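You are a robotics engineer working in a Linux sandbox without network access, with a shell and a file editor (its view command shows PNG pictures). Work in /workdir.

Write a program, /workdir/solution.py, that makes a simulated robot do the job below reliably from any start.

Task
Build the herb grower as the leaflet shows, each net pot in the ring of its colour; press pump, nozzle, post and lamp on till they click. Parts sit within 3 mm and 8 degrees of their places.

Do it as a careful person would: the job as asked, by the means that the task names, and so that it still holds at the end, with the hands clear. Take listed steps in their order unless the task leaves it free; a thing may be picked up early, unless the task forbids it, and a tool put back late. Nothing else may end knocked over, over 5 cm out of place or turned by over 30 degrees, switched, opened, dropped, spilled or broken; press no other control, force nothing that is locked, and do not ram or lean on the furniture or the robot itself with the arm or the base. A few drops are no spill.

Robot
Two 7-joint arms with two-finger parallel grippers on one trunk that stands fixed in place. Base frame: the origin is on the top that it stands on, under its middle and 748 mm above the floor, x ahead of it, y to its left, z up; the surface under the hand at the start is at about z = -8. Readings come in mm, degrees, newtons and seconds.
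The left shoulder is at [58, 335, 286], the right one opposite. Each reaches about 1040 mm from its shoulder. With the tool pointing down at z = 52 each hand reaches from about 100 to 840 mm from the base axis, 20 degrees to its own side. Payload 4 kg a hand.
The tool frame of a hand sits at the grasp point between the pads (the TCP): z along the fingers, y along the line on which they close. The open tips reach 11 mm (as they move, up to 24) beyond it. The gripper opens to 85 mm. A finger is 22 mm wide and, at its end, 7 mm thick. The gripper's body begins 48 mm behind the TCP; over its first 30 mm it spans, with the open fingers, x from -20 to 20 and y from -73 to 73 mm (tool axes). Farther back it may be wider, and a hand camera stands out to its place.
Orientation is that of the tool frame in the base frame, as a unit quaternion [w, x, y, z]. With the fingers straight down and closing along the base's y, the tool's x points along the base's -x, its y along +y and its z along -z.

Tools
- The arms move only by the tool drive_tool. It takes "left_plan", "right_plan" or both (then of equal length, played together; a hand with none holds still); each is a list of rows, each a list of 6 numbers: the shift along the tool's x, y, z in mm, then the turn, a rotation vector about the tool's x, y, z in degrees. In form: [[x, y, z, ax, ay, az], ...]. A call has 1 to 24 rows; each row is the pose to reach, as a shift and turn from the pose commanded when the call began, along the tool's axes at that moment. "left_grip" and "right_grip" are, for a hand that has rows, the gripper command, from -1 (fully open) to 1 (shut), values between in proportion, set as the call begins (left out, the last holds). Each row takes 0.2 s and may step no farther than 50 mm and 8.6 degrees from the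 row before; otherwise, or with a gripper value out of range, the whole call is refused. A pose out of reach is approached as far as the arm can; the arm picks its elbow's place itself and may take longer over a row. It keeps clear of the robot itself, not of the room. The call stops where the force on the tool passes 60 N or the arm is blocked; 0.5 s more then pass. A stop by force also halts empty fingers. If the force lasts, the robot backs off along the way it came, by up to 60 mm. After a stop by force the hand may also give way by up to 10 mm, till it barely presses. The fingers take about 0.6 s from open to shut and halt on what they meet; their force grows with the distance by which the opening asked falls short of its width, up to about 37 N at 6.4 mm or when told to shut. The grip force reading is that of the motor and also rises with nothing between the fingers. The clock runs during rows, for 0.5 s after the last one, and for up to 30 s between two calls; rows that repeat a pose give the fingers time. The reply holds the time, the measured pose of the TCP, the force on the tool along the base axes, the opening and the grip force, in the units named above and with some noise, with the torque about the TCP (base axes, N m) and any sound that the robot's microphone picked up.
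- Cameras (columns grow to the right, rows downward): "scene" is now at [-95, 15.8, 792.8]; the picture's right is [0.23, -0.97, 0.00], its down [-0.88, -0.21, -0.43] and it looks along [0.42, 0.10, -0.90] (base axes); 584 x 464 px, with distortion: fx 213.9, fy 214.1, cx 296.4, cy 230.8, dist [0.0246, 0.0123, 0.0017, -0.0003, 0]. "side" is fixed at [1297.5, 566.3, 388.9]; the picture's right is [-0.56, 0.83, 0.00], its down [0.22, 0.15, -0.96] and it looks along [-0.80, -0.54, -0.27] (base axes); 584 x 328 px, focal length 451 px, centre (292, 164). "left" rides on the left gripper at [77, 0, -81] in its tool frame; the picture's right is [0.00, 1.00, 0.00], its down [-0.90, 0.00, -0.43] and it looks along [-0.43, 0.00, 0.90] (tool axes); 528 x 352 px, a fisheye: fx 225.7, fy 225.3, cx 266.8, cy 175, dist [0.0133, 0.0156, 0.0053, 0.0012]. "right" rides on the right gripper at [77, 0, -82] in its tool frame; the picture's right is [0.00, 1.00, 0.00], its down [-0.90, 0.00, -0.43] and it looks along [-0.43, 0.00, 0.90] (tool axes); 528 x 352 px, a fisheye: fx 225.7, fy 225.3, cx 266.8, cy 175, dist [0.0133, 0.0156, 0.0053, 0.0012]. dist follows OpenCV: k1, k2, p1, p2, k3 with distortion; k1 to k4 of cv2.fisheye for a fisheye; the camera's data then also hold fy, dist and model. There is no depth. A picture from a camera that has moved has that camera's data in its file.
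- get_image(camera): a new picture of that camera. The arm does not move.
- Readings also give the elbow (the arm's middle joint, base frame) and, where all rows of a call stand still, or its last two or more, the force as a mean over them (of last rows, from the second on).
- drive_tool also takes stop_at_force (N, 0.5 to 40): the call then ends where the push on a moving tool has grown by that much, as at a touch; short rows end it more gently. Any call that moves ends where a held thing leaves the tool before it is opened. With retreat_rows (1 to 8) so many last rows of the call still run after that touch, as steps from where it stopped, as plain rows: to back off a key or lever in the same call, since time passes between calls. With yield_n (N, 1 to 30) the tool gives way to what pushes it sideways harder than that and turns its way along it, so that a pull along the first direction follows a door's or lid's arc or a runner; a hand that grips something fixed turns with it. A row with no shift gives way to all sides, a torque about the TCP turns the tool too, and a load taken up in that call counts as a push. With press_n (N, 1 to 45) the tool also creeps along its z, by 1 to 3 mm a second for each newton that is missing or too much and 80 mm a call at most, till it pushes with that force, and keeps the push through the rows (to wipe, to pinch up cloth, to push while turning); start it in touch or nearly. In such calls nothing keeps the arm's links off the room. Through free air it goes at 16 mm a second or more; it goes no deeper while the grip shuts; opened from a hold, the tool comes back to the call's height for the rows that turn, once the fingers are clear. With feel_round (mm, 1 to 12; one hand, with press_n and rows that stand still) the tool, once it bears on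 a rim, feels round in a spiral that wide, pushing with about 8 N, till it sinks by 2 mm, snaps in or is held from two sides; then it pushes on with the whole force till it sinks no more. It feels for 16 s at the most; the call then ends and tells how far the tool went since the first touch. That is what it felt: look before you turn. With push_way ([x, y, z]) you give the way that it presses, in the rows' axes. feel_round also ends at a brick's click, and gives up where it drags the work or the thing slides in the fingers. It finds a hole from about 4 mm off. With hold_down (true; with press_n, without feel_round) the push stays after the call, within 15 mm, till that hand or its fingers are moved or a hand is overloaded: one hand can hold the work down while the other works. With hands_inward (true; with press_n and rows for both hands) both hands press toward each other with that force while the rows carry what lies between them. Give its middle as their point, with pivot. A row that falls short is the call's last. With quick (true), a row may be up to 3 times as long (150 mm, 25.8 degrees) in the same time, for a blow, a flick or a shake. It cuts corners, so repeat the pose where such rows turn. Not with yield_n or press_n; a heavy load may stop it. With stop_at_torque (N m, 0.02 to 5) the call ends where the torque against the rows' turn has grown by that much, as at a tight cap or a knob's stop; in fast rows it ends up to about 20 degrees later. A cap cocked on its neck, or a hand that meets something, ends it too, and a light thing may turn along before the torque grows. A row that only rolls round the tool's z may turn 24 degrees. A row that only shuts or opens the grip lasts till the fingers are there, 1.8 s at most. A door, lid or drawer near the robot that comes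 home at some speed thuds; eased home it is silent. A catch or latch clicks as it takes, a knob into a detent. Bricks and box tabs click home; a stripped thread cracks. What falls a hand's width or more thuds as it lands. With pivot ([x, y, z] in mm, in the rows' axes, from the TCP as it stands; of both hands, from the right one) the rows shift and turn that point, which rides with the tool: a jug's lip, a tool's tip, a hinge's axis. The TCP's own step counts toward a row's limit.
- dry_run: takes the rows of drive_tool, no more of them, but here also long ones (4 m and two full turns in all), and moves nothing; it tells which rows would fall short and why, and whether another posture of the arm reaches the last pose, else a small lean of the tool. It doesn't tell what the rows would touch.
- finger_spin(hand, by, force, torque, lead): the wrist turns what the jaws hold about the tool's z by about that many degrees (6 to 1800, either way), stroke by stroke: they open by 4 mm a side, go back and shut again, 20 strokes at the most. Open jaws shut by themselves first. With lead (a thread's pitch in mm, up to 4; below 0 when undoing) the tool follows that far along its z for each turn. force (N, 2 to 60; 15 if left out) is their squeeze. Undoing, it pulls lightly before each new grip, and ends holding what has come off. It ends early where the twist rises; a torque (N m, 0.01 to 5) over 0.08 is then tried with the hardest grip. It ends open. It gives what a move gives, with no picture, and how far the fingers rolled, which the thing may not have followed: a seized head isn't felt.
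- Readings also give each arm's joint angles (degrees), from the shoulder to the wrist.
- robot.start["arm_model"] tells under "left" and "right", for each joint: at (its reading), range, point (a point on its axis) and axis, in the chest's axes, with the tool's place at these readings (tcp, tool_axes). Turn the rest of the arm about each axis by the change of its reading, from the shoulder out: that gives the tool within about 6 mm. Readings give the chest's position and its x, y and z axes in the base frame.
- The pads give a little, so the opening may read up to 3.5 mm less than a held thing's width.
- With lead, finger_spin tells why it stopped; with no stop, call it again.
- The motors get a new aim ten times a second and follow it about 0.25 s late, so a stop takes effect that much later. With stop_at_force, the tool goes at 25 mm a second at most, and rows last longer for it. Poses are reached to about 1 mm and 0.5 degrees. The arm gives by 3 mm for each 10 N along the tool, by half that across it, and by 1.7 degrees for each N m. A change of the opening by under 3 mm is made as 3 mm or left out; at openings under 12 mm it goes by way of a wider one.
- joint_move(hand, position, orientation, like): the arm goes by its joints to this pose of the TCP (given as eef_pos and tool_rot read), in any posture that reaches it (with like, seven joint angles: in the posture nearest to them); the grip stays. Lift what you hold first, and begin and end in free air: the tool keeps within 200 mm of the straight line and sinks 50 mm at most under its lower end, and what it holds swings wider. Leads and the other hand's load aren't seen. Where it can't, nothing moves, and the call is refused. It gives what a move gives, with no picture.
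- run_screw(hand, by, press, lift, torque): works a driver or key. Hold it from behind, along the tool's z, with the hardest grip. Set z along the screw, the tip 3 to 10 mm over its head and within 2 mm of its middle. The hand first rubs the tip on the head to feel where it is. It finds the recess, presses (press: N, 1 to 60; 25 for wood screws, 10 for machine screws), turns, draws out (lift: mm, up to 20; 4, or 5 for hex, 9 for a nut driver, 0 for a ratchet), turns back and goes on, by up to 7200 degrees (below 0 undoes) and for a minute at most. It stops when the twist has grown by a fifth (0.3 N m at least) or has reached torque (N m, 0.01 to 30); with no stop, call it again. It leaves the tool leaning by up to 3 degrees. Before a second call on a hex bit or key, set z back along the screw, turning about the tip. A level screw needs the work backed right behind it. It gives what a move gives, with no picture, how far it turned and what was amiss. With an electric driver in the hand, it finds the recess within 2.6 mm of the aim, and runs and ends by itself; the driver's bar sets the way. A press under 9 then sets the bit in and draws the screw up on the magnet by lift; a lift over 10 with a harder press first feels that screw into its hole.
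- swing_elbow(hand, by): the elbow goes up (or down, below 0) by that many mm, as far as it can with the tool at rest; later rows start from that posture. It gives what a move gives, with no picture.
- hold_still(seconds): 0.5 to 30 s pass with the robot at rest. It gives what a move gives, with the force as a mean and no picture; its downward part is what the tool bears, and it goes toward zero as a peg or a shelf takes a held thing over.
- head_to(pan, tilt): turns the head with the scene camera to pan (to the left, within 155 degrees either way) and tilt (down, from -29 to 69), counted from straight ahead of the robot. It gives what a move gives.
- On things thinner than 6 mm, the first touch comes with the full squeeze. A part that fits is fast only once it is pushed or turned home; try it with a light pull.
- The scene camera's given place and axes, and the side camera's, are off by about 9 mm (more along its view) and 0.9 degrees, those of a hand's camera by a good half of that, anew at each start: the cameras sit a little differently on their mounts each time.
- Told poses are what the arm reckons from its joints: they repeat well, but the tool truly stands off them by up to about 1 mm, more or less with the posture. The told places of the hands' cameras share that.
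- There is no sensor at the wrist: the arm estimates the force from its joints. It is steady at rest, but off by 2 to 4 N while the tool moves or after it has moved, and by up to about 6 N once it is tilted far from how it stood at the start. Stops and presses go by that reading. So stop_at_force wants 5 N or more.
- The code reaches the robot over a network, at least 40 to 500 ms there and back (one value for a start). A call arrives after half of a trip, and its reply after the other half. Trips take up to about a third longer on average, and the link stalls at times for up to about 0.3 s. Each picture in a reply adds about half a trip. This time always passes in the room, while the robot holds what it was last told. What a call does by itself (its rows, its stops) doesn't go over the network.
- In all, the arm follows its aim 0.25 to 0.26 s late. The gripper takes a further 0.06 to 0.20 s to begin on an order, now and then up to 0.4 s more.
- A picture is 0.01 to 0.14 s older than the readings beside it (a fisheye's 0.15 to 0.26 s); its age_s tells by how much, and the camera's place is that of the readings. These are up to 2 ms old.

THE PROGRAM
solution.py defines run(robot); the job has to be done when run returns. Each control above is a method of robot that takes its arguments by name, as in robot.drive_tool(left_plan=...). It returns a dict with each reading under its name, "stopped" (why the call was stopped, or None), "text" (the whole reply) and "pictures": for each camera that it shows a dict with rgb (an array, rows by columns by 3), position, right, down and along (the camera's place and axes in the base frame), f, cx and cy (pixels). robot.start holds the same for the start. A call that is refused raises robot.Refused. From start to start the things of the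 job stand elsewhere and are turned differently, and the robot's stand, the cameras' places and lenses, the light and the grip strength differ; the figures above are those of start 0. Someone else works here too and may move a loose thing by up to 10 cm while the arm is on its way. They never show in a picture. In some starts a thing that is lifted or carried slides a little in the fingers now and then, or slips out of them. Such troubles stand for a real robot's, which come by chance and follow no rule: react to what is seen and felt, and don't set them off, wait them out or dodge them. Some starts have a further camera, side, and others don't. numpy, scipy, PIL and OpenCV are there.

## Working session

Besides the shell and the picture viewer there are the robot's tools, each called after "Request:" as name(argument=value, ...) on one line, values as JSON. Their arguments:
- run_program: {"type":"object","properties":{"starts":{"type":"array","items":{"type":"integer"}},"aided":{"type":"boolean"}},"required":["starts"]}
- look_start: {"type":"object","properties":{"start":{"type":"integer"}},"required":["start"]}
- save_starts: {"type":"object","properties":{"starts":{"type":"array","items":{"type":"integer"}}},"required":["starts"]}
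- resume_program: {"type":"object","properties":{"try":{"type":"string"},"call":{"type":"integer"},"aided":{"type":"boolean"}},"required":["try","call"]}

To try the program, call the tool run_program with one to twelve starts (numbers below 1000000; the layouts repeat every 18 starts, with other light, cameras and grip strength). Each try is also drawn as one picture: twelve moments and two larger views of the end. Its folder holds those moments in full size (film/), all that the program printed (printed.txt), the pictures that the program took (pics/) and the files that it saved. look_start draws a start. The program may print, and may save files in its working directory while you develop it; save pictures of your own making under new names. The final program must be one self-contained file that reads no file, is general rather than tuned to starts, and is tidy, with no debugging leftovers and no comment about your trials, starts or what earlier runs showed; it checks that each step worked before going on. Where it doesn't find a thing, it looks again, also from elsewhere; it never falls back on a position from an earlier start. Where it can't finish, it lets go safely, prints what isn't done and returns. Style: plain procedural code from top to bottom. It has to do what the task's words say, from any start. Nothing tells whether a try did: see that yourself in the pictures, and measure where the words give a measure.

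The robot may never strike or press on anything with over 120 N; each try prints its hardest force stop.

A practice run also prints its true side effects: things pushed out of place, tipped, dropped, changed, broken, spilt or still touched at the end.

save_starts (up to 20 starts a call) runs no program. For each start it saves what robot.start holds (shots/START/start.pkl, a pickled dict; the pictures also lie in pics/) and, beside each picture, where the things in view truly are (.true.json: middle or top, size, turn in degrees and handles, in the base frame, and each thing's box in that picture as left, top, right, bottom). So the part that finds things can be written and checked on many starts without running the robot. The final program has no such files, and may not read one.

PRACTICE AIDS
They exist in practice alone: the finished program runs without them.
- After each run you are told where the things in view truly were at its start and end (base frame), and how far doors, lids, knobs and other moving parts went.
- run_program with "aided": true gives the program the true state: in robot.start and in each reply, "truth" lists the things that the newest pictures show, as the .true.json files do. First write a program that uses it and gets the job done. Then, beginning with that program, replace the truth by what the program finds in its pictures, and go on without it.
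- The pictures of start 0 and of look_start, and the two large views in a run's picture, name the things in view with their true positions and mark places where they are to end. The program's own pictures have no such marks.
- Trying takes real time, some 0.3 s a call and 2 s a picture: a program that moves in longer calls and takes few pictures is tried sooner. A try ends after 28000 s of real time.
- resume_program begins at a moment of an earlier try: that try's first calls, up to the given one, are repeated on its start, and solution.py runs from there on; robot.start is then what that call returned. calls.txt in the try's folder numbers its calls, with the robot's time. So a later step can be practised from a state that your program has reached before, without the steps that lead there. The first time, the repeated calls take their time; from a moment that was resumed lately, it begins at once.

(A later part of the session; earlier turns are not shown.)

View /workdir/v/b.png

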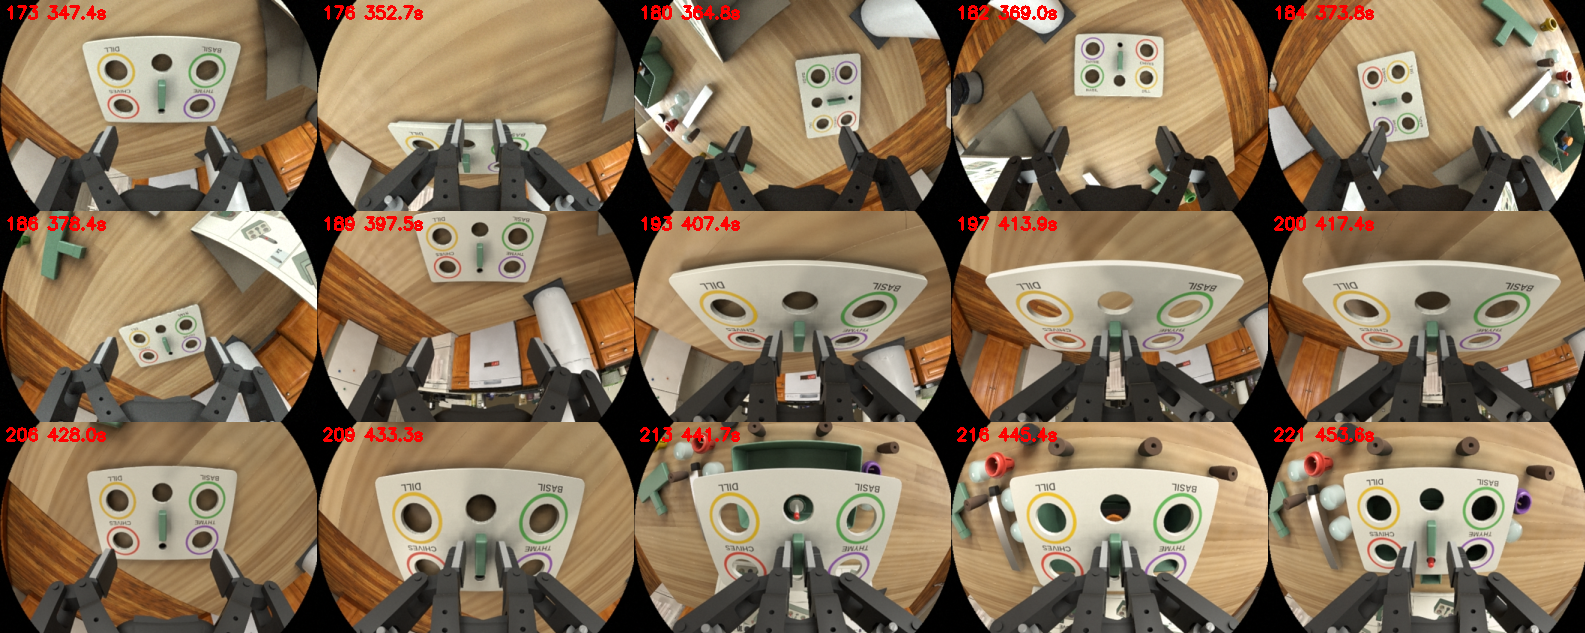

